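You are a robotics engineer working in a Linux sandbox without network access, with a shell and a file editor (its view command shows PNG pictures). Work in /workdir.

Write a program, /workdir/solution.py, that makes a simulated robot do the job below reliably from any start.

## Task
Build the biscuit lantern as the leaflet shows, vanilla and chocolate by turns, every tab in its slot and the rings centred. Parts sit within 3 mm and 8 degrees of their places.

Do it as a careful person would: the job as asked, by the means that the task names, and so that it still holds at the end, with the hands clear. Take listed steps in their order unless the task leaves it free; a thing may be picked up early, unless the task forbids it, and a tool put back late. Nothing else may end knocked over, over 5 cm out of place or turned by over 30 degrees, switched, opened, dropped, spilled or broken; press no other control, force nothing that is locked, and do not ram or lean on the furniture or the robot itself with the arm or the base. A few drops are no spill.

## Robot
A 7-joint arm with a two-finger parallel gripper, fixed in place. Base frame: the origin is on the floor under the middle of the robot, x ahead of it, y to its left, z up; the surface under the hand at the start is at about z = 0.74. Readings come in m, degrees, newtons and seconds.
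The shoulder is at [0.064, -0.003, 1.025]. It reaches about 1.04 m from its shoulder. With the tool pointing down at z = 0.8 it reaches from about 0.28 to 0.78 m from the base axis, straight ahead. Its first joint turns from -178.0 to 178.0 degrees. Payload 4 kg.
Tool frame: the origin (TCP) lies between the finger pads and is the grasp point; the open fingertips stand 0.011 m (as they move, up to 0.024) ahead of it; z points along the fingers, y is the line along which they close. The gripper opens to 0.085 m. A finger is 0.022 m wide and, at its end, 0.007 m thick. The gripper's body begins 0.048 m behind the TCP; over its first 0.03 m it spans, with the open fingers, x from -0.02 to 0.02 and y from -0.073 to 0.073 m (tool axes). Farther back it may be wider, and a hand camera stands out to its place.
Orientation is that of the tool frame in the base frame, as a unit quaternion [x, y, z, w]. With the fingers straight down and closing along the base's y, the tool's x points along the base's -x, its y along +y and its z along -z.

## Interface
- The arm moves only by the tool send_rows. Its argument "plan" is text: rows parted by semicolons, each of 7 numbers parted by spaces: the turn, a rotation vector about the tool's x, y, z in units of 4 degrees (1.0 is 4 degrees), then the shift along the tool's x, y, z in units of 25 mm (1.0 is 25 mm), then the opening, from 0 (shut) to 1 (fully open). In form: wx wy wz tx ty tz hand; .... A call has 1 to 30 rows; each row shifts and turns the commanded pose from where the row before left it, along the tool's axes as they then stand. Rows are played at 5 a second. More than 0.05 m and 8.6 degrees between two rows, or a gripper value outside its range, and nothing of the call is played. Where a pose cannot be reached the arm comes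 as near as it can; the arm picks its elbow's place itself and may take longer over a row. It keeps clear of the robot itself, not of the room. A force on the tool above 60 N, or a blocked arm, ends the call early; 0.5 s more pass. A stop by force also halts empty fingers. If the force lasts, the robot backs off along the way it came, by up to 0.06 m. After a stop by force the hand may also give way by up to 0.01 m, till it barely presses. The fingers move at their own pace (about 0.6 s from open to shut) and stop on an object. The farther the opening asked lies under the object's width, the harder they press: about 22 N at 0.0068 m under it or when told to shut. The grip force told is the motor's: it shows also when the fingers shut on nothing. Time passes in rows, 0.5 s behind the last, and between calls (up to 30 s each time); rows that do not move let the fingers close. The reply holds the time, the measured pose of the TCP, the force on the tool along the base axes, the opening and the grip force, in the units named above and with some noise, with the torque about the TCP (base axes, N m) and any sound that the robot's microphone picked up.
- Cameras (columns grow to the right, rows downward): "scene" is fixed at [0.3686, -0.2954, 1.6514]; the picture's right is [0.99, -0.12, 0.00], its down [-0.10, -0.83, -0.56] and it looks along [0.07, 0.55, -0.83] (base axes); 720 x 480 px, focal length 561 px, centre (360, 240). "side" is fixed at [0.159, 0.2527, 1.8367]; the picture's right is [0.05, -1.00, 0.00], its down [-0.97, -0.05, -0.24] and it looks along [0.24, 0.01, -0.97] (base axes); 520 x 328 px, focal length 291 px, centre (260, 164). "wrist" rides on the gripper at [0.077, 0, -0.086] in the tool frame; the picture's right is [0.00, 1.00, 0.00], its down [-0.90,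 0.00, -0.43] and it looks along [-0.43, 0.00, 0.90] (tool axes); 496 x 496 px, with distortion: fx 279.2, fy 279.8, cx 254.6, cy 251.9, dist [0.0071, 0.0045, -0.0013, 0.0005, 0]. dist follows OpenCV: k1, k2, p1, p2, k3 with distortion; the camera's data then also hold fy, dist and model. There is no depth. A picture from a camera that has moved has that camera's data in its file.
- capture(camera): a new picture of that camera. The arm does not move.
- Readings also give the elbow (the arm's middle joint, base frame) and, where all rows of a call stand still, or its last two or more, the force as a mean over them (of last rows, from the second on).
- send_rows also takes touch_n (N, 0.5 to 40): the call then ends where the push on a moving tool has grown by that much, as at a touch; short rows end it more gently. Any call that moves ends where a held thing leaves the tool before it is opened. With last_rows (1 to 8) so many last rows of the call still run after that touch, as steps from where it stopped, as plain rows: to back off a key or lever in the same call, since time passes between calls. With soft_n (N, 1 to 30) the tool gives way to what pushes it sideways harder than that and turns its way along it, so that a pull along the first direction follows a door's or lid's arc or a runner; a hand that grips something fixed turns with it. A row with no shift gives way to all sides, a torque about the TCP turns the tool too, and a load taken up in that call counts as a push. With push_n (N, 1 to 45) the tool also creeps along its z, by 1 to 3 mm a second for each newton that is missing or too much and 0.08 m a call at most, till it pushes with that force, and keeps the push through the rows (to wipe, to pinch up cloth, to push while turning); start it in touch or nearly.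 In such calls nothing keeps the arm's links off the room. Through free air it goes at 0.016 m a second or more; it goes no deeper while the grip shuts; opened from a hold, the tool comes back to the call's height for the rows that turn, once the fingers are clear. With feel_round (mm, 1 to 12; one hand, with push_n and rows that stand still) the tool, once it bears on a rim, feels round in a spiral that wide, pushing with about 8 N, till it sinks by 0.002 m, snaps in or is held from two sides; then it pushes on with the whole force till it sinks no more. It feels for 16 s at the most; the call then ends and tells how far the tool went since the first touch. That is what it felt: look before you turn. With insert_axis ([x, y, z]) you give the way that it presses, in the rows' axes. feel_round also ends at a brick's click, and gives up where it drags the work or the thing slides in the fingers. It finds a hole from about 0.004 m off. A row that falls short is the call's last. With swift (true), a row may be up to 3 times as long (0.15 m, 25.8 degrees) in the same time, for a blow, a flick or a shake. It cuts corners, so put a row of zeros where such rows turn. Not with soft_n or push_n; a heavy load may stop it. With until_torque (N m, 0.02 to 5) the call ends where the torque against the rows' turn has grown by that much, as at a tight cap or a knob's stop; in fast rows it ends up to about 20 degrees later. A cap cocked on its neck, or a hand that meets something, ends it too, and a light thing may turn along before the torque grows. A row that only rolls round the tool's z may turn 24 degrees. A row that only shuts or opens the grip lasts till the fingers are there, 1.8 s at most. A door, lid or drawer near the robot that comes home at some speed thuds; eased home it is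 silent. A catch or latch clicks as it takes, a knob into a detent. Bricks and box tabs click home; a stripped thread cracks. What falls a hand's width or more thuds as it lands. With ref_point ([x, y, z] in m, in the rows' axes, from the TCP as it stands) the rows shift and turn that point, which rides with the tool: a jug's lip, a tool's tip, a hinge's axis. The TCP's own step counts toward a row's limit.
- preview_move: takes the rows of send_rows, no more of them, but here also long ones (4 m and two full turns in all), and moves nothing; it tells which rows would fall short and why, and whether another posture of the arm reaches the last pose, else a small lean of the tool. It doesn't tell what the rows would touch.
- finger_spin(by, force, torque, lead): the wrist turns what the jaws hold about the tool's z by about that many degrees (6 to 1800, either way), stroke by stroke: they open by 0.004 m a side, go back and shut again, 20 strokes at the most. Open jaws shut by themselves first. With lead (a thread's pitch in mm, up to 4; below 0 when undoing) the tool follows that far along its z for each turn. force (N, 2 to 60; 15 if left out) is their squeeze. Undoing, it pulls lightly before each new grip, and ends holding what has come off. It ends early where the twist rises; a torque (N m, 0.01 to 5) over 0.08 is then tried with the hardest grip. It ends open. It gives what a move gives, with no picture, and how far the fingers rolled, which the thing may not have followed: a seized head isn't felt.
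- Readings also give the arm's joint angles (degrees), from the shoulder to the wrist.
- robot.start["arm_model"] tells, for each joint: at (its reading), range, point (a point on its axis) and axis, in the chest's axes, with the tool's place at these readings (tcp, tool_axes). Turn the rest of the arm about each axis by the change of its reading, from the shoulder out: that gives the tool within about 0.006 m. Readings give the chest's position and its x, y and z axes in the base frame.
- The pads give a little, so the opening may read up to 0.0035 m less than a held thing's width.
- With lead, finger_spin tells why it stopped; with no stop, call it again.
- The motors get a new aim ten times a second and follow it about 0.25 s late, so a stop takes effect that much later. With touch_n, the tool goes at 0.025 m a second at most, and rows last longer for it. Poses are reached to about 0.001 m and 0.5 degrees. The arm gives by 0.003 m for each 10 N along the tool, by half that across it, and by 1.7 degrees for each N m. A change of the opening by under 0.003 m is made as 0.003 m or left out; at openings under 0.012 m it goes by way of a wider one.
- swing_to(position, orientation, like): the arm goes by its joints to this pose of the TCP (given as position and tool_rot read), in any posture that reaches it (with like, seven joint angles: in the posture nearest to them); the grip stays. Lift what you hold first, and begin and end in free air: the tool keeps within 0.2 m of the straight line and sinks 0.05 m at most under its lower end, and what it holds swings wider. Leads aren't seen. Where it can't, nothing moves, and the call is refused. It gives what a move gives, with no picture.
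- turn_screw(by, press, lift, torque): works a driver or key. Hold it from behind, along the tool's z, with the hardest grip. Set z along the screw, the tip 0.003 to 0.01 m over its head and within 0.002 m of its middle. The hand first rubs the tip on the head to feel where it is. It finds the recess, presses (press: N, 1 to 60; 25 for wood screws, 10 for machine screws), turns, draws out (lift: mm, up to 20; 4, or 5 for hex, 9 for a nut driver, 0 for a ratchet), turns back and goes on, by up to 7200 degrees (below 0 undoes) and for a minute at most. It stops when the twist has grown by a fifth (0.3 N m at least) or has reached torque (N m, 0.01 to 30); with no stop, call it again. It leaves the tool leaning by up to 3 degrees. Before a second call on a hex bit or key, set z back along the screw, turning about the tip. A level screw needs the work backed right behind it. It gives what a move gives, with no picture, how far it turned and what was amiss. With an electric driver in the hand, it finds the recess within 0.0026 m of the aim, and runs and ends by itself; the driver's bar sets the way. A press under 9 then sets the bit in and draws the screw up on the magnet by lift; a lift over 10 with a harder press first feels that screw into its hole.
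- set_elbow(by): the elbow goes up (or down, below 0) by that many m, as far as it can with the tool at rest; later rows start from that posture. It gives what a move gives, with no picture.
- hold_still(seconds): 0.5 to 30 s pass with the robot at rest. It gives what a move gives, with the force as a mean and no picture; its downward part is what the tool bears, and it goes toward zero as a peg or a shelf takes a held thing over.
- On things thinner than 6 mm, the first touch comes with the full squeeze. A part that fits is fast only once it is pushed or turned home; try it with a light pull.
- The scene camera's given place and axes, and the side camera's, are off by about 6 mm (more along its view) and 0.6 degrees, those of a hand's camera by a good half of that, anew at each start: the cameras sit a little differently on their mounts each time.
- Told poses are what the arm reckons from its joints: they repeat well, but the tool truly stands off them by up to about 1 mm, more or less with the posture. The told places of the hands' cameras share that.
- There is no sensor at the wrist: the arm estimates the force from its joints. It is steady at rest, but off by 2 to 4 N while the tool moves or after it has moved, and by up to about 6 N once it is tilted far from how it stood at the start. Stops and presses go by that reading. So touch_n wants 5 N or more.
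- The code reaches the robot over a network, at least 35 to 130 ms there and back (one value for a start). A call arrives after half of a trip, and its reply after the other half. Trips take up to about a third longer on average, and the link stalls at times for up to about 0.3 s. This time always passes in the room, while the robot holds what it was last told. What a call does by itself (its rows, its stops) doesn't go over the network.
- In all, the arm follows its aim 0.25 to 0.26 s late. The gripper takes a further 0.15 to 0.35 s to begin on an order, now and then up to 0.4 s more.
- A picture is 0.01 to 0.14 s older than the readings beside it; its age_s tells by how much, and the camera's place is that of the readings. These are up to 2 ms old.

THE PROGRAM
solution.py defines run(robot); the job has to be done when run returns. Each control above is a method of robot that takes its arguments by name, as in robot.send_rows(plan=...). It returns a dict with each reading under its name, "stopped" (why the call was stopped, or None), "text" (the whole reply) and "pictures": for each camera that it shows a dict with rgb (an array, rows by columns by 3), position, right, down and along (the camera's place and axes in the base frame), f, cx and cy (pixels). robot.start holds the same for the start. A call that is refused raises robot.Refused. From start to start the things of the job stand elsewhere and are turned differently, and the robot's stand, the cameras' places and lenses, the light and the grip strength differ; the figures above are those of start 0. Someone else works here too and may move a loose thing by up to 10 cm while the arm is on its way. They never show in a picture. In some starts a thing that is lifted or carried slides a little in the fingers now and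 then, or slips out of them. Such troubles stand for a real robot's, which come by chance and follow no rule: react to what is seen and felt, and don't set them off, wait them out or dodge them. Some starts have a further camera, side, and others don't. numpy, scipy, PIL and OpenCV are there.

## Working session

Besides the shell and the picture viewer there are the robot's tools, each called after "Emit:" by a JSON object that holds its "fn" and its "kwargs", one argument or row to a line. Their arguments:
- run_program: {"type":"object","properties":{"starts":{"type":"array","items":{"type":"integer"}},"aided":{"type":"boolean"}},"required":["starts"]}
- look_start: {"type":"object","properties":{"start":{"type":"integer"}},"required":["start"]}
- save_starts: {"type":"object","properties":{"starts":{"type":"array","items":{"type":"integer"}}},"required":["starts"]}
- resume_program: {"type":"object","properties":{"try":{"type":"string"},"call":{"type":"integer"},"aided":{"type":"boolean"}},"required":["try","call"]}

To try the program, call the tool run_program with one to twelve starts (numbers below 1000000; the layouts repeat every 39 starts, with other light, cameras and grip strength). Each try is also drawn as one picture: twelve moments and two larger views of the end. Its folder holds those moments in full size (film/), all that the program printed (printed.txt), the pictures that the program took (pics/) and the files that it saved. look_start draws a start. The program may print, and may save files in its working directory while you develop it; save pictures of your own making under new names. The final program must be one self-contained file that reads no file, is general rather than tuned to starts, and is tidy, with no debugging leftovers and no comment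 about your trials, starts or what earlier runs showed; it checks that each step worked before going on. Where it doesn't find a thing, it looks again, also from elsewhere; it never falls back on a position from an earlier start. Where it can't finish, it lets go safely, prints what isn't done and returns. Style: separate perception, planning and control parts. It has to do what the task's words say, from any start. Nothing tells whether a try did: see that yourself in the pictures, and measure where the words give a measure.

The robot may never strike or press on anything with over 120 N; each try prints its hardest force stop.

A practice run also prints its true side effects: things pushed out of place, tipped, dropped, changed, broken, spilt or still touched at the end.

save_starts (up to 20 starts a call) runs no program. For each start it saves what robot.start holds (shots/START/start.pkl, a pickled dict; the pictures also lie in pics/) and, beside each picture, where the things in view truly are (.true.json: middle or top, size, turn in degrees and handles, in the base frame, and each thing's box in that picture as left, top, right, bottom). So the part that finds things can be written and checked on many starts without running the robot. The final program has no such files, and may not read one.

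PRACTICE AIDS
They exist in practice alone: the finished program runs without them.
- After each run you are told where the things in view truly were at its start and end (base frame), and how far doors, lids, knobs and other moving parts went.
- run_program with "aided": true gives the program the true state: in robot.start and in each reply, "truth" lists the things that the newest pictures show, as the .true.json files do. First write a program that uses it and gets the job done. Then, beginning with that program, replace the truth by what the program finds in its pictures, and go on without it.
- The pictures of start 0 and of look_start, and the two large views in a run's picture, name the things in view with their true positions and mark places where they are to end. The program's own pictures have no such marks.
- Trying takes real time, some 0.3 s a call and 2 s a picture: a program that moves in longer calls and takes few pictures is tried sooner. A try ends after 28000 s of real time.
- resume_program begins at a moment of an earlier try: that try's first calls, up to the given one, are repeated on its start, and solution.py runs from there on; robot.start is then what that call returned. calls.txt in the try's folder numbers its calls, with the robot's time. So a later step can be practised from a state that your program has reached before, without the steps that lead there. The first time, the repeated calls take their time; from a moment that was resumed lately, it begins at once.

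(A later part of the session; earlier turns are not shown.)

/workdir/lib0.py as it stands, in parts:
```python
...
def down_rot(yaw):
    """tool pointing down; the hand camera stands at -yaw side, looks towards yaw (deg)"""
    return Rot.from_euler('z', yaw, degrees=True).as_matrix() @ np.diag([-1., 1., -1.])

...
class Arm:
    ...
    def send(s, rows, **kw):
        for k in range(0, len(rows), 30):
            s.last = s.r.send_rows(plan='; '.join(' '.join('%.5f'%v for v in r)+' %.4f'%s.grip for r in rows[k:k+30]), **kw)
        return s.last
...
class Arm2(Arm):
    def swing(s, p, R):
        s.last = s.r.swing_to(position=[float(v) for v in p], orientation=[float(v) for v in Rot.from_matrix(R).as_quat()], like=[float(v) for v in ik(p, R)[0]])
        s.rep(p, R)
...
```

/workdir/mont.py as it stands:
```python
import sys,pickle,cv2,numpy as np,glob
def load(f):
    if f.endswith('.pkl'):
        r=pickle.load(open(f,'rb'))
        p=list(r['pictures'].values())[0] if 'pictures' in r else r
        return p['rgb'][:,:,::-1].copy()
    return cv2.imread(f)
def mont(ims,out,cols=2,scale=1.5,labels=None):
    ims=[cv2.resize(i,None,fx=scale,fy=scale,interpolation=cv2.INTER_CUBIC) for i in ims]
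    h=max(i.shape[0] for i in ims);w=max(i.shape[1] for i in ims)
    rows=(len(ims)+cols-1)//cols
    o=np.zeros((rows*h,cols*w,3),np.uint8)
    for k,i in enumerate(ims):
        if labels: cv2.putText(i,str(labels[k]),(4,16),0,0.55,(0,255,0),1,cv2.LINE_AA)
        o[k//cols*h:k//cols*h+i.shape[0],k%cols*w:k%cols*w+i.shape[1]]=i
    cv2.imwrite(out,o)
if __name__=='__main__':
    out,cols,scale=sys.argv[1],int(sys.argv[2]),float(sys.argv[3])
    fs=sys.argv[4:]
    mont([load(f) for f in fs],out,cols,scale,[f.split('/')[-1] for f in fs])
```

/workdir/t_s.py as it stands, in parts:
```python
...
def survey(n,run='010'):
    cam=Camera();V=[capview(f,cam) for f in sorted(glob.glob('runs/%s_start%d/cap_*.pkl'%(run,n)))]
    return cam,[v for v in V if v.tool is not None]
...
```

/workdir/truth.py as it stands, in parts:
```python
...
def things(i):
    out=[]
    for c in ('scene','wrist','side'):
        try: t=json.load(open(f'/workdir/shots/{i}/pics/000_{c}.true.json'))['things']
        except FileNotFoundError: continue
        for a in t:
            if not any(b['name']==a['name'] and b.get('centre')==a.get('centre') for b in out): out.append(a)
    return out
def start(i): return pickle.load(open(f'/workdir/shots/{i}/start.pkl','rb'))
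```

```bash
cd /workdir; cat src/e_search.py; cat dev.py; cat t_s.py; cat lib0.py; cat truth.py
```

```text
# ======================================================================================================================
# Perception: finding things
# ======================================================================================================================

class Thing:
    """A thing of some kind, and its pose where that is known."""

    def __init__(self, kind, pose=None):
        self.kind = kind
        self.shape = kind.shape
        self.pose = pose

    @property
    def middle(self):
        return carry(self.pose, self.shape.middle)


class Evidence:
    """Where some views show a kind's colours that no known thing accounts for."""

    def __init__(self, kind, views, known):
        self.kind = kind
        self.views = views
        self.maps = []
        for view in views:
            open_ = np.ones(view.rgb.shape[:2], np.float32)
            for thing in known:
                if thing.kind.colours and thing.shape.colour:
                    coloured = cv2.dilate(np.max([view.colours[c] for c in thing.kind.colours], 0), np.ones((5, 5)))
                    open_ *= 1 - coloured * cv2.dilate(view.silhouette(thing.shape, thing.pose), np.ones((7, 7)))
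            for shape, pose in view.hand():
                open_ *= 1 - cv2.dilate(view.silhouette(shape, pose), np.ones((9, 9)))
            open_[[0, -1]] = open_[:, [0, -1]] = 0
            self.maps.append({c: np.dstack([view.colours[c] * open_, open_]) for c in kind.colours})

    def share(self, colour, points):
        """For groups of points (last but one axis), the share that falls on the colour, over all views."""
        total = np.zeros(points.shape[:-2] + (2,))
        for view, maps in zip(self.views, self.maps):
            back = inverse(view.pose)
            ahead = carry(back, points[..., 0, :])
            near = (ahead[..., 2] > 0.03) & view.shows(view.pixels(ahead), -150)
            if near.any():
                total[near] += sample(maps[colour], view.pixels(carry(back, points[near]))).mean(-2)
        return total[..., 0] / (total[..., 1] + 0.3)

    def score(self, axes, middles):
        """How well the kind, turned and placed in each of these ways, lies on its colours."""
        counts = [len(points) for _, points in self.kind.probes]
        shares = [self.share(colour, np.einsum("nij,mj->nmi", axes, points - self.kind.shape.middle) + middles[:, None])
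                  for colour, points in self.kind.probes]
        return np.average(shares, 0, counts)

    def seeds(self, levels, count, around, within):
        """The likeliest spots for the kind's middle, near a point and at these heights."""
        cell = 4 * MM
        steps = np.arange(-within, within, cell)
        grid = np.stack(np.meshgrid(steps, steps, indexing="ij"), -1) + around[:2]
        size = max(3, int(self.kind.shape.radius / cell) | 1)
        colour = max(self.kind.probes, key=lambda probe: len(probe[1]))[0]
        found = []
        for z in levels:
            spots = np.dstack([grid, np.full(grid.shape[:2], z)])
            share = cv2.GaussianBlur(self.share(colour, spots[:, :, None]) ** 2, (0, 0), size / 2.5)
            peaks = (share == cv2.dilate(share, np.ones((2 * size + 1,) * 2))) & (share > 0.02)
            found += zip(share[peaks], spots[peaks])
        seeds = []
        for _, spot in sorted(found, key=lambda peak: -peak[0]):
            if all(np.linalg.norm(spot - seed) > self.kind.shape.radius for seed in seeds):
                seeds.append(spot)
        return seeds[:count]

    def swarm(self, seed, rest, floors, rng):
        """The best pose near the seed: resting in one way on one of the floors, or, with no rest given, in any way."""
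        shape, count = self.kind.shape, 300 if rest is not None and self.kind.shape.radius < 0.1 else 1500
        middles = seed + rng.normal(0, shape.radius * 0.4, (count, 3))
        if rest is None:
            axes = Rotation.random(count, rng).as_matrix()
            freedom = np.ones(6)
        else:
            axes = Rotation.from_euler("z", rng.uniform(0, 2 * np.pi, (count, 1))).as_matrix() @ rest[:3, :3]
            middles[:, 2] = rng.choice(floors, count) - ((shape.corners - shape.middle) @ rest[2, :3]).min()
            freedom = np.array([1, 1, 0, 0, 0, 1.0])
        for step in np.geomspace(0.2, 0.015, 7):
            scores = self.score(axes, middles)
            best = np.argsort(-scores)[np.arange(count) % (count // 12)]
            change = rng.normal(0, step, (count, 6)) * freedom
            change[:count // 12] = 0
            axes = Rotation.from_rotvec(change[:, 3:] * 1.5).as_matrix() @ axes[best]
            middles = middles[best] + change[:, :3] * shape.radius
        return scores.max(), frame(middles[0], axes[0]) @ shift(*-shape.middle)


def spread(across, up, tilt, yaw):
    """How unsure a pose is, in mm and degrees."""
    return np.array([across * MM, across * MM, up * MM, tilt, tilt, yaw])


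class Scene:
    """What is known about the table and the things on it."""

    def __init__(self):
        self.table = 0.74
        self.things = []
        self.rng = np.random.default_rng(1)

    def add(self, kind, pose=None):
        self.things.append(Thing(kind, pose))
        return self.things[-1]

    def known(self, *but):
        return [thing for thing in self.things if thing.pose is not None and thing not in but]

    def blockers(self, view, *but):
        return view.hand() + [(thing.shape, thing.pose) for thing in self.known(*but)]

    def floors(self):
        return [self.table, self.table + TRAY_HEIGHT]

    def fit(self, thing, pose, views, unsure, reaches):
        """The thing's pose near the given one that agrees best with the views' edges, and the fit's support."""
        pivot = shift(*thing.shape.middle)
        blockers = [self.blockers(view, thing) for view in views]

        def posed(values):
            return nudged(pose @ pivot, values) @ inverse(pivot)

        fit = align(lambda values: [(view, thing.shape, posed(values), blocked) for view, blocked in zip(views, blockers)],
                    unsure, reaches)
        return posed(fit.values), fit.support * min(1.0, fit.count / 60)

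    def locate(self, thing, evidence, seed, floors, anyhow=False):
        """The thing's pose near the seed, tried in each way that it can rest, and its support."""
        rests = thing.kind.rests + [None] * 3 * anyhow
        guesses = sorted((evidence.swarm(seed, rest, floors, self.rng) for rest in rests), key=lambda guess: -guess[0])
        fits = [self.fit(thing, pose, evidence.views, spread(6, 5, 12, 15), (7, 5, 3, 2, 2))
                for score, pose in guesses[:4] if score > max(0.25, guesses[0][0] - 0.15)]
        return max(fits, key=lambda fit: fit[1], default=(None, 0.0))

    def search(self, thing, views, around, within, levels=(), anyhow=False):
        """Places where the views may show the thing: a list of (pose, support), the best first."""
        evidence = Evidence(thing.kind, views, self.known(thing))
        floors = self.floors() + list(levels)
        heights = [floor + rise for floor in floors[1:] for rise in {0.004, min(0.035, thing.shape.middle[2])} if rise > 0]
        found = [self.locate(thing, evidence, seed, floors, anyhow) for seed in evidence.seeds(heights, 6, around, within)]
        return sorted((fit for fit in found if fit[0] is not None), key=lambda fit: -fit[1])


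import glob,pickle,sys
for _f in sorted(glob.glob('/workdir/src/*.py')):
    exec(compile(open(_f).read(),_f,'exec'))
from mont import mont,load
np.set_printoptions(precision=3,suppress=True,linewidth=170)
def capview(f,cam=None):
    r=pickle.load(open(f,'rb'));st=r['state'];n,p=list(r['pictures'].items())[0]
    if n!='wrist': return View(p)
    return View(p,cam,frame(st['position'],Rotation.from_quat(st['tool_rot']).as_matrix()),st['grip_width'])
def overlay(view,items,scale=3,crop=True,blockers=(),reach=2,pad=20,gamma=0.75):
    im=cv2.resize((255*(view.rgb[:,:,::-1]/255)**gamma).astype(np.uint8),None,fx=scale,fy=scale,interpolation=cv2.INTER_CUBIC)
    allp=[]
    for shape,pose in items:
        s=Sighting(view,shape,pose,list(blockers),reach)
        if not s.count: continue
        allp.append(s.expected)
        for p,o,w,rim in zip(s.expected,s.offset,s.weight,s.rim):
            q=((p+.5)*scale-.5)
            cv2.circle(im,(int(q[0]*16),int(q[1]*16)),14,(0,255,0) if abs(o)<1 and w>.15 else (255,0,255),-1,cv2.LINE_AA,4)
    if crop and allp:
        p=np.vstack(allp);a=np.maximum((p.min(0)-pad)*scale,0).astype(int);b=((p.max(0)+pad)*scale).astype(int)
        im=im[a[1]:b[1],a[0]:b[0]]
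    return im.copy()
def rectify(view,pose,hx,hy,res=0.2,grid=5,gamma=0.8):
    """picture of the plane z=0 of pose, x right, y up; mm grid"""
    gx=np.arange(-hx,hx,res)+res/2;gy=-(np.arange(-hy,hy,res)+res/2)
    X,Y=np.meshgrid(gx,gy);P=carry(pose,np.stack([X,Y,0*X],-1)*MM)
    im=np.ascontiguousarray((255*(sample(view.rgb,view.project(P))[:,:,::-1]/255)**gamma).astype(np.uint8))
    if grid:
        for x in np.arange(-(hx//grid)*grid,hx,grid):
            for y in np.arange(-(hy//grid)*grid,hy,grid):
                cv2.circle(im,(int(round((x+hx)/res-.5)),int(round((hy-y)/res-.5))),2 if x==0 or y==0 else 1,(0,255,0) if x%10==0 and y%10==0 else (255,255,0),-1)
    return im
def hexshape(a=62,r=48.25,L=27.2,W=8.3,hole=19.55,h=12,col='chocolate'):
    slots=[carry(turn(z=60*k),at_height(rectangle(r-W/2,r+W/2,-L/2,L/2),0))[:,:2] for k in range(6)]
    out=carry(turn(z=30),at_height(circle(a/np.cos(np.pi/6),6),0))[:,:2]
    return Shape([prism(out,-h,0,slots+[circle(hole)])],col)
def calib(run,ids,B0,h=12):
    cam=Camera();V=[capview('runs/%s/cap_%03d.pkl'%(run,i),cam) for i in ids];S=hexshape(h=h)
    def subj(x):
        cam.correction=nudged(np.eye(4),x[:6]);B=nudged(B0,x[6:12])
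        return [(v,S,B,[]) for v in V]
    f=align(subj,[.005,.005,.015,.5,.5,.5,.01,.01,.005,.2,.2,5],[20,14,10,6,4,3,2,2])
    k=np.array([1e3]*3+[1]*3+[1e3]*3+[1]*3)
    print(f.values*k,np.sqrt(np.diag(f.covariance))*k,round(f.support,3),f.count)
    subj(f.values);return cam,nudged(B0,f.values[6:12]),V

def falsecol(v):
    c=v.colours;o=np.zeros(v.rgb.shape,np.float32)+v.rgb.mean(2,keepdims=True)*0.25
    for k,col in (('white',(255,255,255)),('blue',(255,80,0)),('chocolate',(255,0,255)),('vanilla',(0,255,0)),('gold',(0,220,255)),('red',(0,0,255))):
        o=o*(1-c[k][...,None])+c[k][...,None]*np.array(col)
    return o.astype(np.uint8)
from dev import *
import time,truth
def survey(n,run='010'):
    cam=Camera();V=[capview(f,cam) for f in sorted(glob.glob('runs/%s_start%d/cap_*.pkl'%(run,n)))]
    return cam,[v for v in V if v.tool is not None]
def show(p): return '%s yaw %.1f tilt %.1f'%((p[:3,3]*1e3).round(1),bearing(p[:3,0]),tilt_of(p))
if __name__=='__main__':
  for n in map(int,sys.argv[1:]):
    cam,V=survey(n);S=Scene();C=np.array([.35,0,0.]);t=time.time()
    base=S.add(BASE);r=S.search(base,V,C,0.85,[0.753]);base.pose=r[0][0];print(n,'base',[(show(p),round(s,2)) for p,s in r],round(time.time()-t,1))
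    B0=levelled(base.pose)
    def subj(x):
        cam.correction=nudged(np.eye(4),x[:6]);return [(v,BASE.shape,nudged(B0,x[6:]),v.hand()) for v in V]
    f=align(subj,[.004,.004,.008,.5,.5,.5,.01,.01,.005,.1,.1,5],[8,5,3,2,2]);subj(f.values);base.pose=nudged(B0,f.values[6:]);print(f.values[:6]*([1e3]*3+[1]*3),show(base.pose),f.support)
    ev=Evidence(RACK,V,S.known());g=[ev.swarm(s,np.eye(4),[.74],S.rng) for s in ev.seeds([.79],5,C,.85)];print([(round(s,2),show(p)) for s,p in g],round(time.time()-t,1))
    R=max(g,key=lambda a:a[0])[1]
    f=align(lambda x:[(v,k.shape,nudged(R,x)@pl,v.hand()) for v in V for k,pl in RACK_PLACES],spread(8,1,.1,4),(8,5,3,2));R=nudged(R,f.values);print('rack',show(R),f.support,round(time.time()-t,1))
    S.add(RACK,R)
    for k,pl in RACK_PLACES:S.add(k,R@pl);S.add(SOCKET,R@pl)
    T=truth.things(n);print('  true',np.mean([a['centre'] for a in T if 'wind' in a['name'] or 'leaf' in a['name']],0)*1e3,[(a['name'][:9],a['centre'],a['yaw'],a['tilt']) for a in T if not('wind' in a['name'] or 'leaf' in a['name'])])
    for k in [ROOF]+RINGS+[CANDLE,FINIAL]:
        th=S.add(k);r=S.search(th,V,base.pose[:3,3],.6)
        if r: th.pose=r[0][0]
        print('  ',k.name,show(th.pose) if r else None,[round(s,2) for p,s in r],round(time.time()-t,1))
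    pickle.dump((cam.correction,[(t.kind.name,t.pose) for t in S.things]),open('sv%d.pkl'%n,'wb'))
import numpy as np, cv2, pickle, time
from scipy.spatial.transform import Rotation as Rot

def down_rot(yaw):
    """tool pointing down; the hand camera stands at -yaw side, looks towards yaw (deg)"""
    return Rot.from_euler('z', yaw, degrees=True).as_matrix() @ np.diag([-1., 1., -1.])

def back(pic, uv, z):
    d = pic['along'] + pic['right']*(uv[0]-pic['cx'])/pic['f'] + pic['down']*(uv[1]-pic['cy'])/pic.get('fy', pic['f'])
    return pic['position'] + d*(z-pic['position'][2])/d[2]

class Arm:
    def __init__(s, robot):
        s.r = robot; s.last = robot.start; s.grip = min(1., robot.start['grip_width']/0.085); s.n = 0
        s.p = np.array(s.last['position']); s.R = Rot.from_quat(s.last['tool_rot']).as_matrix()
    def meas(s):
        return np.array(s.last['position']), Rot.from_quat(s.last['tool_rot']).as_matrix()
    def rows(s, p, R, step=0.04, turn=8., n=None):
        rv = Rot.from_matrix(s.R.T@R).as_rotvec()
        n = n or int(max(1, np.ceil(np.linalg.norm(p-s.p)/step), np.ceil(np.degrees(np.linalg.norm(rv))/turn)))
        out = []; Rc = s.R
        for i in range(n):
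            out.append(np.r_[np.degrees(rv)/n/4, Rc.T@(p-s.p)/n/0.025])
            Rc = Rc@Rot.from_rotvec(rv/n).as_matrix()
        return out
    def send(s, rows, **kw):
        for k in range(0, len(rows), 30):
            s.last = s.r.send_rows(plan='; '.join(' '.join('%.5f'%v for v in r)+' %.4f'%s.grip for r in rows[k:k+30]), **kw)
        return s.last
    def go(s, p, R=None, grip=None, step=0.04, turn=8., show=False, **kw):
        p = np.array(p, float); R = s.R if R is None else R
        if grip is not None: s.grip = grip
        s.send(s.rows(p, R, step, turn), **kw)
        s.p, s.R = p, R
        mp, mR = s.meas()
        print('go', p.round(4), 'err mm', ((mp-p)*1e3).round(1), 'deg', np.degrees(Rot.from_matrix(mR@R.T).as_rotvec()).round(2), 'F', s.last['contact_force'], 'w', s.last['grip_width'], s.last['stopped'], list(s.last.get('pictures', {})), s.last['joint angles'])
        if show: print(s.last['text'])
        if s.last['stopped']: s.p, s.R = mp, mR
        return s.last
    def cap(s, cam='wrist', name=None):
        r = s.r.capture(camera=cam)
        s.n += 1
        pickle.dump(r, open('cap_%s.pkl' % (name or '%03d'%s.n), 'wb'))
        return r
    def look_from(s, cam, target, yaw):
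        """tool pose such that the wrist camera is at cam and looks at target, picture's right level"""
        al = np.array(target, float)-cam; al /= np.linalg.norm(al)
        h = np.array([np.cos(np.radians(yaw)), np.sin(np.radians(yaw)), 0])
        right = np.cross([0, 0, 1.], h); right -= al*(right@al); right /= np.linalg.norm(right)
        dn = np.cross(al, right)
        C = np.c_[right, dn, al]
        T = np.c_[[0, 1., 0], [-0.9026, 0, -0.4304], [-0.4304, 0, 0.9026]]
        R = Rot.from_matrix(C@T.T).as_matrix()
        return np.array(cam)-R@[0.077, 0, -0.086], R

def ik(p, R):
    a, b = 0.4207, 0.3144
    d = np.array(p)-0.3095*R[:, 2]-[0.06, 0, 1.0247]
    c = (d@d-a*a-b*b)/(2*a*b)
    j4 = np.arccos(np.clip(c, -1, 1)); j1 = np.arctan2(d[1], d[0])
    j2 = np.arctan2(np.hypot(d[0], d[1]), d[2])-np.arctan2(b*np.sin(j4), a+b*np.cos(j4))
    M = Rot.from_euler('ZY', [j1, j2+j4]).as_matrix().T@R@np.diag([-1, -1, 1.])
    e = Rot.from_matrix(M).as_euler('ZYZ')
    if abs(e[0]) > np.pi/2: e = np.array([e[0]+np.pi, -e[1], e[2]+np.pi])
    e = (e+np.pi) % (2*np.pi)-np.pi
    return np.degrees([j1, j2, 0, j4, -e[0], e[1], -e[2]]), np.linalg.norm(d)

class Arm2(Arm):
    def swing(s, p, R):
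        s.last = s.r.swing_to(position=[float(v) for v in p], orientation=[float(v) for v in Rot.from_matrix(R).as_quat()], like=[float(v) for v in ik(p, R)[0]])
        s.rep(p, R)
    def rep(s, p, R):
        mp, mR = s.meas()
        print('%.1f'%s.last['clock'], np.round(p, 4), 'e', ((mp-p)*1e3).round(1), np.degrees(Rot.from_matrix(mR@R.T).as_rotvec()).round(2), 'F', s.last['contact_force'], 'w', s.last['grip_width'], s.last['grasp_force'], s.last['stopped'], np.round(s.last['joint angles']).astype(int))
    def go(s, p, R=None, grip=None, step=0.04, turn=8., fine=0, **kw):
        p = np.array(p, float); s.p, s.R = s.meas(); R = s.R if R is None else R
        if grip is not None: s.grip = grip
        j7 = s.last['joint angles'][6]; tj = ik(p, R)[0][6]
        if abs(tj-j7) > 150:
            mid = s.R@Rot.from_euler('z', -(tj-j7)/2, degrees=True).as_matrix()
            s.send(s.rows(s.p, mid, step, 20)); s.p, s.R = s.meas()
        s.send(s.rows(p, R, step, turn)+([] if kw else [np.zeros(6)]), **kw); s.rep(p, R)
        for i in range(fine):
            s.p, s.R = s.meas(); s.send(s.rows(p, R)+[np.zeros(6)]); s.rep(p, R)
        return s.last
    def hand(s, w):
        s.grip = w/0.085; s.send([np.zeros(6)]*3); s.rep(*s.meas())
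    def cap(s, cam='wrist', name=None):
        r = s.r.capture(camera=cam); s.n += 1
        r['state'] = {k: s.last[k] for k in ('position', 'tool_rot', 'grip_width', 'joint angles')}
        pickle.dump(r, open('cap_%s.pkl' % (name or '%03d'%s.n), 'wb'))
        return r
    def view(s, tg, d, yaw, lean, **kw):
        """camera looks at tg from distance d, towards yaw, lean degrees from straight down"""
        h = np.array([np.cos(np.radians(yaw)), np.sin(np.radians(yaw)), 0])
        al = h*np.sin(np.radians(lean))-np.array([0, 0, np.cos(np.radians(lean))])
        p, R = s.look_from(np.array(tg)-al*d, tg, yaw)
        s.go(p, R, **kw); return s.cap()
import json,glob,pickle,numpy as np
def things(i):
    out=[]
    for c in ('scene','wrist','side'):
        try: t=json.load(open(f'/workdir/shots/{i}/pics/000_{c}.true.json'))['things']
        except FileNotFoundError: continue
        for a in t:
            if not any(b['name']==a['name'] and b.get('centre')==a.get('centre') for b in out): out.append(a)
    return out
def start(i): return pickle.load(open(f'/workdir/shots/{i}/start.pkl','rb'))
```

View /workdir/start0/pics/000_scene.png

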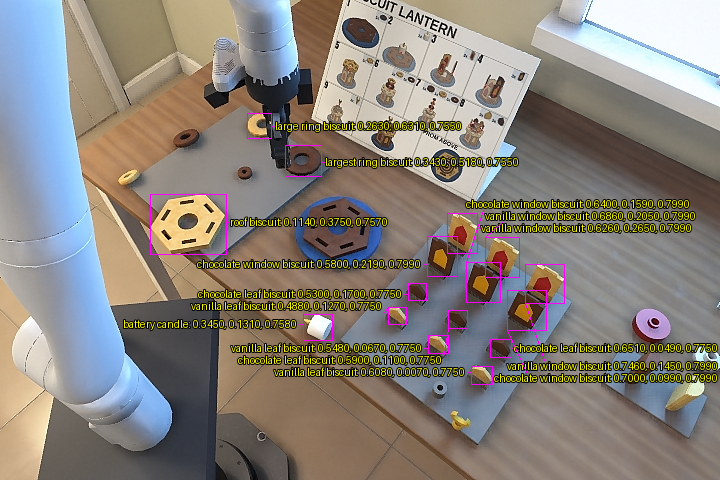

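```bash
cd /workdir; python3 -c "
import truth,json
for a in truth.things(0): print({k:v for k,v in a.items() if k not in ('box',)})
s=truth.start(0); print(s.keys()); print(s['arm_model'])
"; ls runs; ls runs/010_start28 | head -30
```

```text
{'name': 'vanilla window biscuit', 'centre': [0.626, 0.265, 0.799], 'size': [0.048, 0.007, 0.097], 'yaw': -45.0, 'tilt': 0, 'foot_top_z': [0.751, 0.848]}
{'name': 'chocolate leaf biscuit', 'centre': [0.53, 0.17, 0.775], 'size': [0.034, 0.007, 0.041], 'yaw': -45.0, 'tilt': 0, 'foot_top_z': [0.755, 0.796]}
{'name': 'chocolate window biscuit', 'centre': [0.58, 0.219, 0.799], 'size': [0.048, 0.007, 0.097], 'yaw': -45.0, 'tilt': 0, 'foot_top_z': [0.751, 0.848]}
{'name': 'vanilla leaf biscuit', 'centre': [0.488, 0.127, 0.775], 'size': [0.034, 0.007, 0.041], 'yaw': -45.0, 'tilt': 0, 'foot_top_z': [0.755, 0.796]}
{'name': 'vanilla window biscuit', 'centre': [0.686, 0.205, 0.799], 'size': [0.048, 0.007, 0.097], 'yaw': -45.0, 'tilt': 0, 'foot_top_z': [0.751, 0.848]}
{'name': 'chocolate leaf biscuit', 'centre': [0.59, 0.11, 0.775], 'size': [0.034, 0.007, 0.041], 'yaw': -45.0, 'tilt': 0, 'foot_top_z': [0.755, 0.796]}
{'name': 'chocolate window biscuit', 'centre': [0.64, 0.159, 0.799], 'size': [0.048, 0.007, 0.097], 'yaw': -45.0, 'tilt': 0, 'foot_top_z': [0.751, 0.848]}
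{'name': 'vanilla leaf biscuit', 'centre': [0.548, 0.067, 0.775], 'size': [0.034, 0.007, 0.041], 'yaw': -45.0, 'tilt': 0, 'foot_top_z': [0.755, 0.796]}
{'name': 'vanilla window biscuit', 'centre': [0.746, 0.145, 0.799], 'size': [0.048, 0.007, 0.097], 'yaw': -45.0, 'tilt': 0, 'foot_top_z': [0.751, 0.848]}
{'name': 'chocolate leaf biscuit', 'centre': [0.651, 0.049, 0.775], 'size': [0.034, 0.007, 0.041], 'yaw': -45.0, 'tilt': 0, 'foot_top_z': [0.755, 0.796]}
{'name': 'chocolate window biscuit', 'centre': [0.7, 0.099, 0.799], 'size': [0.048, 0.007, 0.097], 'yaw': -45.0, 'tilt': 0, 'foot_top_z': [0.751, 0.848]}
{'name': 'vanilla leaf biscuit', 'centre': [0.608, 0.007, 0.775], 'size': [0.034, 0.007, 0.041], 'yaw': -45.0, 'tilt': 0, 'foot_top_z': [0.755, 0.796]}
{'name': 'battery candle', 'centre': [0.345, 0.131, 0.758], 'size': [0.037, 0.037, 0.048], 'yaw': 56.0, 'tilt': 90, 'foot_top_z': [0.732, 0.784]}
{'name': 'roof biscuit', 'centre': [0.114, 0.375, 0.757], 'size': [0.143, 0.124, 0.014], 'yaw': -54.0, 'tilt': 0, 'foot_top_z': [0.75, 0.764]}
{'name': 'largest ring biscuit', 'centre': [0.343, 0.518, 0.755], 'size': [0.082, 0.082, 0.011], 'yaw': -74.0, 'tilt': 0, 'foot_top_z': [0.75, 0.761]}
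{'name': 'large ring biscuit', 'centre': [0.263, 0.631, 0.755], 'size': [0.071, 0.071, 0.011], 'yaw': -133.0, 'tilt': 0, 'foot_top_z': [0.75, 0.761]}
dict_keys(['stopped', 'text', 'clock', 'position', 'tool_rot', 'contact_force', 'wrist_torque', 'grip_width', 'grasp_force', 'joint angles', 'elbow', 'chest position', 'chest axes', 'pictures', 'arm_model'])
{'at': [51.41, 17.01, 0.15, 92.43, -0.07, 70.48, 128.73], 'range': [[-175.0, 175.0], [-126.0, 126.0], [-175.0, 175.0], [2.0, 145.0], [-175.0, 175.0], [-117.0, 117.0], [-175.0, 175.0]], 'point': [[0.06, 0.0, -0.1284], [0.0642, -0.0034, 0.0], [0.1076, 0.0408, 0.2012], [0.141, 0.0929, 0.4023], [0.2591, 0.2502, 0.333], [0.3214, 0.3282, 0.2977], [0.3214, 0.3285, 0.1302]], 'axis': [[0.0, 0.0, 1.0], [-0.7816, 0.6238, 0.0], [-0.1825, -0.2287, -0.9562], [-0.7801, 0.6257, -0.0007], [-0.5902, -0.7354, 0.3329], [-0.7798, 0.626, 0.0004], [-0.0006, -0.0013, 1.0]], 'slides': [False, False, False, False, False, False, False], 'tcp': [0.3215, 0.3287, -0.0118], 'tool_axes': [[-1.0, 0.0005, -0.0006], [0.0005, 1.0, 0.0013], [0.0006, 0.0013, -1.0]]}
003_start9
004_start9
005_start8
006_start8
007_start8
008_start0
009_start0
010_start11
010_start26
010_start28
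010_start29
010_start34
010_start4
calls.txt
cap_001.pkl
cap_002.pkl
cap_003.pkl
cap_004.pkl
cap_005.pkl
cap_006.pkl
cap_007.pkl
cap_008.pkl
cap_009.pkl
cap_010.pkl
cap_011.pkl
cap_012.pkl
film
film.png
pics
printed.txt
solution.py
```

```bash
cd /workdir; cat exp7.py; cat mont.py; ls runs/010_start28/pics; python3 - <<'E'
from dev import *
from t_s import survey
cam,V=survey(28)
mont([v.rgb[:,:,::-1].astype(np.uint8) for v in V],'v/a.png',5,0.56)
E
```

```text
def run(robot):
    a = Arm2(robot)
    best = None
    for name, p in robot.start['pictures'].items():
        rgb = cv2.GaussianBlur(p['rgb'].astype(np.float32), (0, 0), 1)+8
        m = (np.log(rgb[..., 2]/rgb[..., 0]) > 0.6).astype(np.uint8)
        m = cv2.morphologyEx(m, cv2.MORPH_CLOSE, np.ones((9, 9), np.uint8))
    import json
    T = json.load(open('/workdir/layouts.json'))
    p0 = np.array(robot.start['position'])
    k = min(T, key=lambda k: np.linalg.norm(np.array(T[k][0])-p0)); mid = T[k][1]
    def pose(az, spin, r=0.48, z=1.02):
        return np.array([0.06+r*np.cos(np.radians(az)), r*np.sin(np.radians(az)), z]), down_rot(spin+az-180)
    azs = mid+np.array([-55, -27, 0, 27, 55])
    a.swing(*pose(np.degrees(np.arctan2(p0[1], p0[0]-.06)), 0, 0.45, 1.05))
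    for i, az in enumerate(azs):
        a.go(*pose(az, -60)); a.cap()
        if i == 0: a.cap('scene')
    a.cap('scene')
    for az in azs[::-1]:
        a.go(*pose(az, 90)); a.cap()
import sys,pickle,cv2,numpy as np,glob
def load(f):
    if f.endswith('.pkl'):
        r=pickle.load(open(f,'rb'))
        p=list(r['pictures'].values())[0] if 'pictures' in r else r
        return p['rgb'][:,:,::-1].copy()
    return cv2.imread(f)
def mont(ims,out,cols=2,scale=1.5,labels=None):
    ims=[cv2.resize(i,None,fx=scale,fy=scale,interpolation=cv2.INTER_CUBIC) for i in ims]
    h=max(i.shape[0] for i in ims);w=max(i.shape[1] for i in ims)
    rows=(len(ims)+cols-1)//cols
    o=np.zeros((rows*h,cols*w,3),np.uint8)
    for k,i in enumerate(ims):
        if labels: cv2.putText(i,str(labels[k]),(4,16),0,0.55,(0,255,0),1,cv2.LINE_AA)
        o[k//cols*h:k//cols*h+i.shape[0],k%cols*w:k%cols*w+i.shape[1]]=i
    cv2.imwrite(out,o)
if __name__=='__main__':
    out,cols,scale=sys.argv[1],int(sys.argv[2]),float(sys.argv[3])
    fs=sys.argv[4:]
    mont([load(f) for f in fs],out,cols,scale,[f.split('/')[-1] for f in fs])
000_scene.json
000_scene.png
000_side.json
000_side.png
000_wrist.json
000_wrist.png
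004_wrist.json
004_wrist.png
005_scene.json
005_scene.png
007_wrist.json
007_wrist.png
009_wrist.json
009_wrist.png
012_wrist.json
012_wrist.png
014_wrist.json
014_wrist.png
015_scene.json
015_scene.png
018_wrist.json
018_wrist.png
021_wrist.json
021_wrist.png
023_wrist.json
023_wrist.png
025_wrist.json
025_wrist.png
028_wrist.json
028_wrist.png
```

View /workdir/v/a.png

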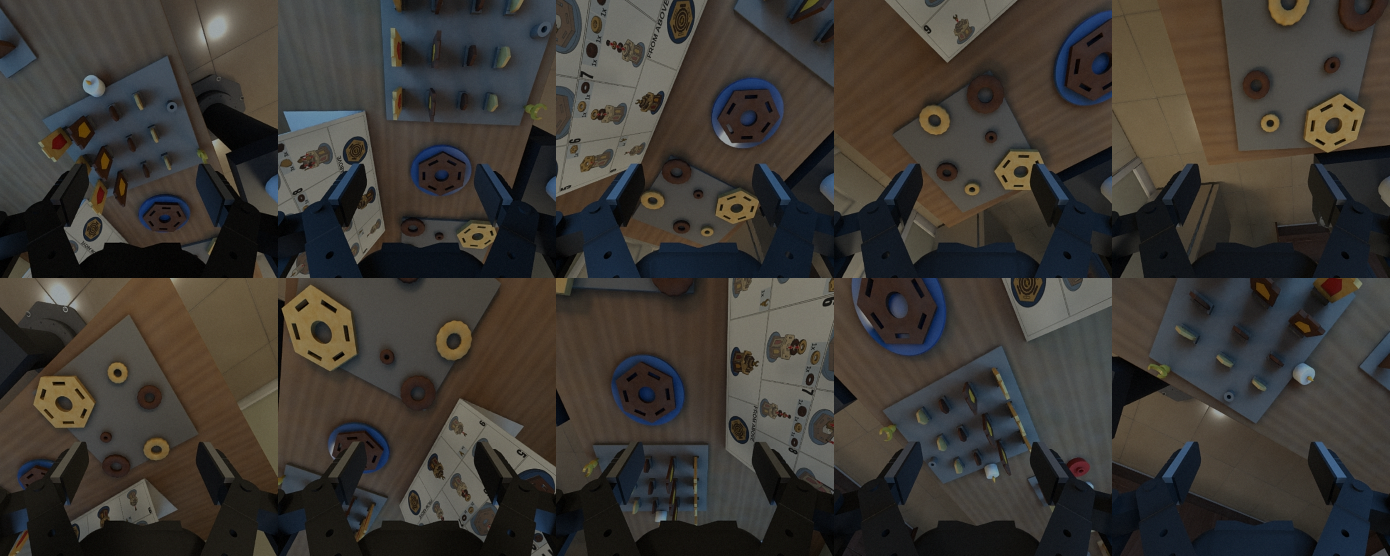

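```bash
cd /workdir; tail -n 30 runs/009_start0/solution.py; cut -c1-150 runs/009_start0/printed.txt | head -60; echo; tail -n 22 runs/007_start8/solution.py; cut -c1-130 runs/007_start8/printed.txt | head -50
```

```text
        s.go(p, R, **kw); return s.cap()

def run(robot):
    np.set_printoptions(precision=2,suppress=True,linewidth=150)
    a = Arm2(robot)
    a.swing([0.40, 0.30, 0.92], down_rot(200))
    def pose():
        c = robot.capture(camera='wrist')['pictures']['wrist']
        C = np.c_[c['right'], c['down'], c['along']]
        T = np.c_[[0, 1., 0], [-0.9026, 0, -0.4304], [-0.4304, 0, 0.9026]]
        return np.array(a.last['position']), Rot.from_matrix(C@T.T).as_matrix()
    p0, R0 = pose()
    def step(dp, dr, n=1, **kw):
        nonlocal p0, R0
        row = np.r_[R0.T@np.array(dr, float)/4, R0.T@np.array(dp, float)/25]/n
        t=a.last['clock']
        a.send([row]*n+([] if kw else [np.zeros(6)]), **kw)
        p, R = pose()
        print(dp, dr, n, '->', (p-p0)*1e3, np.degrees(Rot.from_matrix(R@R0.T).as_rotvec()), p*1e3, np.degrees(Rot.from_matrix(R@down_rot(200).T).as_rotvec()), round(a.last['clock']-t,1))
        p0, R0 = p, R
    for k in range(4): step((.3, .4, 0), (0, 0, 0))
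    step((1, 0, 0), (0, 0, 0)); step((0, -1, 0), (0, 0, 0)); step((0, 0, -1), (0, 0, 0)); step((2, 3, -20), (0, 0, 0), 7)
    for k in range(5): step((0, 0, 0), (.15, 0, 0))
    for k in range(4): step((0, 0, 0), (0, .15, .2))
    step((0, 0, 0), (-.5, 0, 0)); step((0, 0, 0), (0, -.5, 0)); step((0, 0, 0), (0, 0, -.5))
    step((0, 0, 0), (0, 0, 20.2), 3);step((0, 0, 0), (0, 0, -20.2), 3)
    step((0, 0, -10), (0, 0, 0), 5, touch_n=6)
    step((.3, .4, 0), (0, 0, 0), 1, touch_n=6);step((.3, .4, 0), (0, 0, 0), 1, touch_n=6)
    step((.3, .4, 0), (0, 0, 0), 1, soft_n=10);step((.3, .4, 0), (0, 0, 0), 1, soft_n=10)
    print(a.last['text']); print(robot.start['arm_model'])
8.3 [0.4  0.3  0.92] e [ 0.2 -0.4  0.3] [0.07 0.25 0.15] F [0.8, -0.3, 0.2] w 0.0853 0.0 None [ 41  27   0  96   0  57 -20]
(0.3, 0.4, 0) (0, 0, 0) 1 -> [0.  1.3 0. ] [-0.01 -0.03  0.02] [400.2 300.9 920.3] [0.11 0.25 0.26] 1.0
(0.3, 0.4, 0) (0, 0, 0) 1 -> [ 0.  -0.1 -0.1] [ 0.    0.   -0.01] [400.2 300.8 920.2] [0.11 0.25 0.25] 1.0
(0.3, 0.4, 0) (0, 0, 0) 1 -> [0.  0.  0.1] [0. 0. 0.] [400.2 300.8 920.3] [0.11 0.25 0.25] 1.0
(0.3, 0.4, 0) (0, 0, 0) 1 -> [1.1 1.  0.2] [ 0.    0.01 -0.02] [401.3 301.8 920.5] [0.11 0.26 0.23] 1.0
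(1, 0, 0) (0, 0, 0) 1 -> [ 1.3 -0.1 -0.1] [ 0.02 -0.01 -0.  ] [402.6 301.7 920.4] [0.13 0.25 0.23] 1.1
(0, -1, 0) (0, 0, 0) 1 -> [-0.3 -1.1 -0.1] [0.01 0.01 0.01] [402.3 300.6 920.3] [0.14 0.25 0.23] 1.0
(0, 0, -1) (0, 0, 0) 1 -> [-0.1 -0.1 -1.2] [-0.02  0.02 -0.01] [402.2 300.5 919.1] [0.12 0.27 0.22] 1.0
(2, 3, -20) (0, 0, 0) 7 -> [  1.9   3.2 -20.4] [ 0.   -0.01  0.02] [404.1 303.7 898.7] [0.13 0.26 0.24] 2.2
(0, 0, 0) (0.15, 0, 0) 1 -> [-0.1 -0.1  0.1] [ 0.01 -0.01  0.  ] [404.  303.6 898.8] [0.14 0.25 0.24] 1.0
(0, 0, 0) (0.15, 0, 0) 1 -> [0. 0. 0.] [-0.    0.01 -0.  ] [404.  303.6 898.8] [0.13 0.25 0.24] 1.1
(0, 0, 0) (0.15, 0, 0) 1 -> [ 0.1 -0.1  0. ] [ 0.49 -0.06 -0.02] [404.1 303.5 898.8] [0.62 0.19 0.22] 1.0
(0, 0, 0) (0.15, 0, 0) 1 -> [-0.1  0.1  0. ] [-0.  0.  0.] [404.  303.6 898.8] [0.62 0.2  0.23] 1.0
(0, 0, 0) (0.15, 0, 0) 1 -> [ 0.  -0.1  0. ] [-0. -0. -0.] [404.  303.5 898.8] [0.62 0.2  0.23] 1.0
(0, 0, 0) (0, 0.15, 0.2) 1 -> [0. 0. 0.] [0. 0. 0.] [404.  303.5 898.8] [0.62 0.2  0.23] 1.0
(0, 0, 0) (0, 0.15, 0.2) 1 -> [0. 0. 0.] [0. 0. 0.] [404.  303.5 898.8] [0.62 0.2  0.23] 1.0
(0, 0, 0) (0, 0.15, 0.2) 1 -> [-0.2  0.1  0.1] [0.02 0.32 0.43] [403.8 303.6 898.9] [0.64 0.52 0.66] 1.1
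(0, 0, 0) (0, 0.15, 0.2) 1 -> [0.  0.  0.2] [ 0.01 -0.01 -0.01] [403.8 303.6 899.1] [0.65 0.51 0.65] 1.0
(0, 0, 0) (-0.5, 0, 0) 1 -> [-0.1  0.1  0. ] [-0.47  0.05  0.01] [403.7 303.7 899.1] [0.18 0.56 0.66] 1.0
(0, 0, 0) (0, -0.5, 0) 1 -> [-0.1  0.1 -0.1] [-0.07 -0.49 -0.01] [403.6 303.8 899. ] [0.11 0.07 0.65] 1.0
(0, 0, 0) (0, 0, -0.5) 1 -> [0.  0.  0.1] [-0.01  0.01 -0.51] [403.6 303.8 899.1] [0.1  0.08 0.14] 1.0
(0, 0, 0) (0, 0, 20.2) 3 -> [ 0.2 -0.1 -0.2] [-0.09 -0.06 20.38] [403.8 303.7 898.9] [-0.01  0.04 20.52] 1.4
(0, 0, 0) (0, 0, -20.2) 3 -> [ 0.1 -0.1 -0.1] [  0.34   0.01 -20.27] [403.9 303.6 898.8] [ 0.34 -0.01  0.24] 1.4
(0, 0, -10) (0, 0, 0) 5 -> [ -0.1  -0.3 -10. ] [-0.04  0.04  0.05] [403.8 303.3 888.8] [0.3  0.03 0.29] 1.6
(0.3, 0.4, 0) (0, 0, 0) 1 -> [0.2 1.  0.2] [ 0.01 -0.02  0.01] [404.  304.3 889. ] [0.31 0.01 0.3 ] 0.9
(0.3, 0.4, 0) (0, 0, 0) 1 -> [ 0.  -0.1 -0.2] [-0.    0.01 -0.01] [404.  304.2 888.8] [0.3  0.01 0.29] 0.8
(0.3, 0.4, 0) (0, 0, 0) 1 -> [1.2 1.2 0.2] [0.01 0.02 0.03] [405.2 305.4 889. ] [0.31 0.03 0.32] 0.8
(0.3, 0.4, 0) (0, 0, 0) 1 -> [0. 0. 0.] [ 0.01 -0.01 -0.  ] [405.2 305.4 889. ] [0.32 0.02 0.32] 0.8
clock: 37.5
position: [0.4052, 0.3054, 0.889]
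tool_rot: [0.984, 0.176, 0.0, -0.003]
contact_force: [2.2, -0.7, -0.1]
wrist_torque: [0.24, 0.21, 0.08]
grip_width: 0.0853
grasp_force: 0.0
joint angles: [41.3, 29.9, 0.1, 97.5, -0.3, 52.4, -20.7]
elbow: [0.221, 0.1341, 1.3892]
joints allow a turn about the tool's z of: [210.0, -250.0]
chest position: [0.0001, -0.0, 1.0247]
chest axes: [[1.0, 0.0, 0.0], [0.0, 1.0, 0.0], [0.0, 0.0, 1.0]]
{'at': [51.41, 17.01, 0.15, 92.43, -0.07, 70.48, 128.73], 'range': [[-175.0, 175.0], [-126.0, 126.0], [-175.0, 175.0], [2.0, 145.0], [-175.0, 175.0], 

        """camera looks at tg from distance d, towards yaw, lean degrees from straight down"""
        h = np.array([np.cos(np.radians(yaw)), np.sin(np.radians(yaw)), 0])
        al = h*np.sin(np.radians(lean))-np.array([0, 0, np.cos(np.radians(lean))])
        p, R = s.look_from(np.array(tg)-al*d, tg, yaw)
        s.go(p, R, **kw); return s.cap()

def run(robot):
    a = Arm2(robot); a.grip=0
    sc = pickle.load(open('/workdir/shots/8/start.pkl','rb'))['pictures']['scene']
    tg = sc['position']+sc['along']*0.24
    zt = sc['right']; yt = sc['along']; xt = np.cross(yt, zt)
    R = Rot.from_matrix(np.c_[xt, yt, zt]).as_matrix()
    def go(p,R):
        a.p,a.R=a.meas(); a.send(a.rows(p,R)+[np.zeros(6)]); a.rep(p,R)
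    go(np.array([0.62,-0.1,1.38]), R)
    go(tg+sc['along']*0.06+zt*0.05, R); a.cap('scene')
    go(tg-zt*0.03-sc['along']*0.06, R); a.cap('scene'); a.cap()
    go(tg+sc['along']*0.02, R); a.cap('scene')
    R9=R@Rot.from_euler('z', -90, degrees=True).as_matrix()
    go(tg+sc['along']*0.02, R9); a.cap('scene')
    go(tg+sc['along']*0.08+zt*0.12, R9); a.cap('scene')
    go(tg+sc['along']*0.08+zt*0.12, R); a.cap('scene')
57.0 [ 0.62 -0.1   1.38] e [ 0.2 -0.1 -0.5] [-0.22  0.31 -0.11] F [0.1, 2.7, 0.4] w 0.0055 34.0 None [ -32   -6  -15  108 -138   1
58.9 [ 0.4671 -0.1487  1.4166] e [-0.2  0.4 -1. ] [ 0.3  -0.02 -0.14] F [-0.9, 0.9, 0.4] w 0.0055 33.9 None [-18 -25  15 113 -81  
60.6 [ 0.3804 -0.2026  1.5184] e [-0.7 -0.9 -0.4] [-0.25 -0.2  -0.02] F [0.3, 0.9, 0.4] w 0.0055 33.7 None [-26 -25  28  92 -61  5
62.1 [ 0.4151 -0.164   1.4505] e [-0.1  0.5  0.6] [ 0.3  -0.08  0.08] F [-0.3, 1.8, 0.3] w 0.0053 33.7 None [-24 -29  19 107 -68  
65.5 [ 0.4151 -0.164   1.4505] e [ 0.  -0.5  0.2] [-0.1   0.16  0.09] F [0.1, 1.3, 1.6] w 0.0055 33.7 None [ -4 -33  25 107 -47  2
67.2 [ 0.5379 -0.1462  1.3996] e [ 0.3  0.3 -0.5] [-0.08  0.13 -0.09] F [1.6, 1.4, 1.7] w 0.0055 33.9 None [ 33 -25  39 112 -53  -
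70.5 [ 0.5379 -0.1462  1.3996] e [ 0.3 -0.2 -0.1] [ 0.12 -0.08 -0.1 ] F [0.5, 1.2, 0.3] w 0.0055 34.2 None [ 54 -34  44 112 -77 -2
```

```bash
cd /workdir; cat > exp8.py <<'E'
def run(robot):
    np.set_printoptions(precision=2,suppress=True,linewidth=150)
    a = Arm2(robot); R0=down_rot(200)
    a.swing([0.40, 0.30, 0.92], R0)
    P=lambda: np.array(a.last['position'])*1e3
    def rows(L):
        p=P(); a.send([np.r_[0,0,0,R0.T@np.array(d,float)/25] for d in L]+[np.zeros(6)]); return P()-p
    print('single', [(d, rows([(d,0,0)])[0].round(1), rows([(-d,0,0)])[0].round(1)) for d in (1.5,1.8,2.1,2.7,3.3,3.9,5.2,7.5)])
    print('back', [(d, rows([(6,6,0),(-6+d,-6+d,0)])[:2].round(1).tolist()) for d in (.3,.3,.3,.3,-.5,-.5,-.5,-.5)])
    print('back0', [(d, rows([(6,6,0),(0,0,0),(-6+d,-6+d,0)])[:2].round(1).tolist()) for d in (.3,.3,.3,.3,-.5,-.5,-.5,-.5)])
    out=[]
    for d in (0,.3,.6,.9,1.2,1.5,0.2,0):
        t=a.last['clock']
        a.last=robot.swing_to(position=[0.4+d/1e3,0.3+d/1e3,0.92],orientation=[float(v) for v in Rot.from_matrix(R0).as_quat()],like=[float(v) for v in a.last['joint angles']])
        out.append((d,(P()-[400,300,920]).round(1).tolist(),round(a.last['clock']-t,1)))
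    print(out)
    out=[]
    for d in (.3,.3,.3,.3,-.5,-.5,-.5):
        p=P(); a.send([np.r_[0,0,0,R0.T@np.array([d,d,0])/25],np.zeros(6)],ref_point=[0,0,0.08]); out.append((d,(P()-p).round(1).tolist()))
    print(out)
E
cat lib0.py exp8.py > solution.py
```

```text
(no output)
```

Emit:
{"fn": "run_program", "kwargs": {
  "starts": [0]
}}

```text
start 0: the program ran to its end; ended at 56 s after 48 calls; force stops 0; side effects: none; picture: runs/011_start0/film.png
truly, at the start (base frame, m): vanilla window biscuit middle [0.626, 0.265, 0.799], turned -45.0 degrees; chocolate leaf biscuit middle [0.53, 0.17, 0.775], turned -45.0 degrees; chocolate window biscuit middle [0.58, 0.219, 0.799], turned -45.0 degrees; vanilla leaf biscuit middle [0.488, 0.127, 0.775], turned -45.0 degrees; vanilla window biscuit middle [0.686, 0.205, 0.799], turned -45.0 degrees; chocolate leaf biscuit middle [0.59, 0.11, 0.775], turned -45.0 degrees; chocolate window biscuit middle [0.64, 0.159, 0.799], turned -45.0 degrees; vanilla leaf biscuit middle [0.548, 0.067, 0.775], turned -45.0 degrees; vanilla window biscuit middle [0.746, 0.145, 0.799], turned -45.0 degrees; chocolate leaf biscuit middle [0.651, 0.049, 0.775], turned -45.0 degrees; chocolate window biscuit middle [0.7, 0.099, 0.799], turned -45.0 degrees; vanilla leaf biscuit middle [0.608, 0.007, 0.775], turned -45.0 degrees; battery candle middle [0.345, 0.131, 0.758], turned 56.0 degrees; roof biscuit middle [0.114, 0.375, 0.757], turned -54.0 degrees; largest ring biscuit middle [0.343, 0.518, 0.755], turned -74.0 degrees; large ring biscuit middle [0.263, 0.631, 0.755], turned -133.0 degrees
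truly, at the end (base frame, m): vanilla window biscuit middle [0.626, 0.265, 0.799], turned -45.0 degrees; chocolate leaf biscuit middle [0.53, 0.17, 0.775], turned -45.0 degrees; chocolate window biscuit middle [0.58, 0.219, 0.799], turned -45.0 degrees; vanilla leaf biscuit middle [0.488, 0.127, 0.775], turned -45.0 degrees; vanilla window biscuit middle [0.686, 0.205, 0.799], turned -45.0 degrees; chocolate leaf biscuit middle [0.59, 0.11, 0.775], turned -45.0 degrees; chocolate window biscuit middle [0.64, 0.159, 0.799], turned -45.0 degrees; vanilla leaf biscuit middle [0.548, 0.067, 0.775], turned -45.0 degrees; vanilla window biscuit middle [0.746, 0.145, 0.799], turned -45.0 degrees; chocolate leaf biscuit middle [0.651, 0.049, 0.775], turned -45.0 degrees; chocolate window biscuit middle [0.7, 0.099, 0.799], turned -45.0 degrees; vanilla leaf biscuit middle [0.608, 0.007, 0.775], turned -45.0 degrees; battery candle middle [0.345, 0.131, 0.758], turned 56.0 degrees; roof biscuit middle [0.114, 0.375, 0.757], turned -54.0 degrees; largest ring biscuit middle [0.343, 0.518, 0.755], turned -74.0 degrees; large ring biscuit middle [0.263, 0.631, 0.755], turned -133.0 degrees
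8.3 [0.4  0.3  0.92] e [ 0.3 -0.2  0.4] [0.09 0.13 0.04] F [1.1, -0.7, -0.1] w 0.0853 0.0 None [ 41  27   0  96   0  57 -21]
single [(1.5, np.float64(1.0), np.float64(-1.1)), (1.8, np.float64(1.1), np.float64(-1.0)), (2.1, np.float64(2.0), np.float64(-2.6)), (2.7, np.float64(2.9), np.float64(-2.7)), (3.3, np.float64(3.3), np.float64(-3.0)), (3.9, np.float64(3.4), np.float64(-3.6)), (5.2, np.float64(5.5), np.float64(-5.0)), (7.5, np.float64(6.8), np.float64(-7.1))]
back [(0.3, [0.3, -0.5]), (0.3, [-0.1, 0.9]), (0.3, [0.2, 0.1]), (0.3, [0.9, 0.1]), (-0.5, [-1.2, -0.2]), (-0.5, [-0.2, -0.2]), (-0.5, [-0.2, -0.9]), (-0.5, [-0.4, -0.5])]
back0 [(0.3, [0.1, -0.2]), (0.3, [0.2, 0.5]), (0.3, [0.7, 0.7]), (0.3, [0.0, 0.0]), (-0.5, [-0.2, 0.1]), (-0.5, [-0.3, -0.6]), (-0.5, [-0.6, -1.5]), (-0.5, [-0.4, -0.3])]
[(0, [0.5, 0.1, 0.1], 0.8), (0.3, [-0.1, 0.0, 0.0], 0.7), (0.6, [1.0, 0.9, 0.2], 0.8), (0.9, [0.9, 0.8, 0.1], 0.7), (1.2, [0.9, 0.8, 0.1], 0.8), (1.5, [1.2, 1.8, 0.2], 0.7), (0.2, [-0.1, 0.6, -0.2], 0.8), (0, [0.0, 0.7, 0.0], 0.8)]
[(0.3, [1.1, -0.3, 0.0]), (0.3, [-0.1, 0.1, 0.0]), (0.3, [0.0, 0.0, 0.0]), (0.3, [0.1, 0.9, -0.3]), (-0.5, [-0.1, -1.0, 0.1]), (-0.5, [0.1, 0.1, 0.0]), (-0.5, [-1.1, -0.9, 0.0])]
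```

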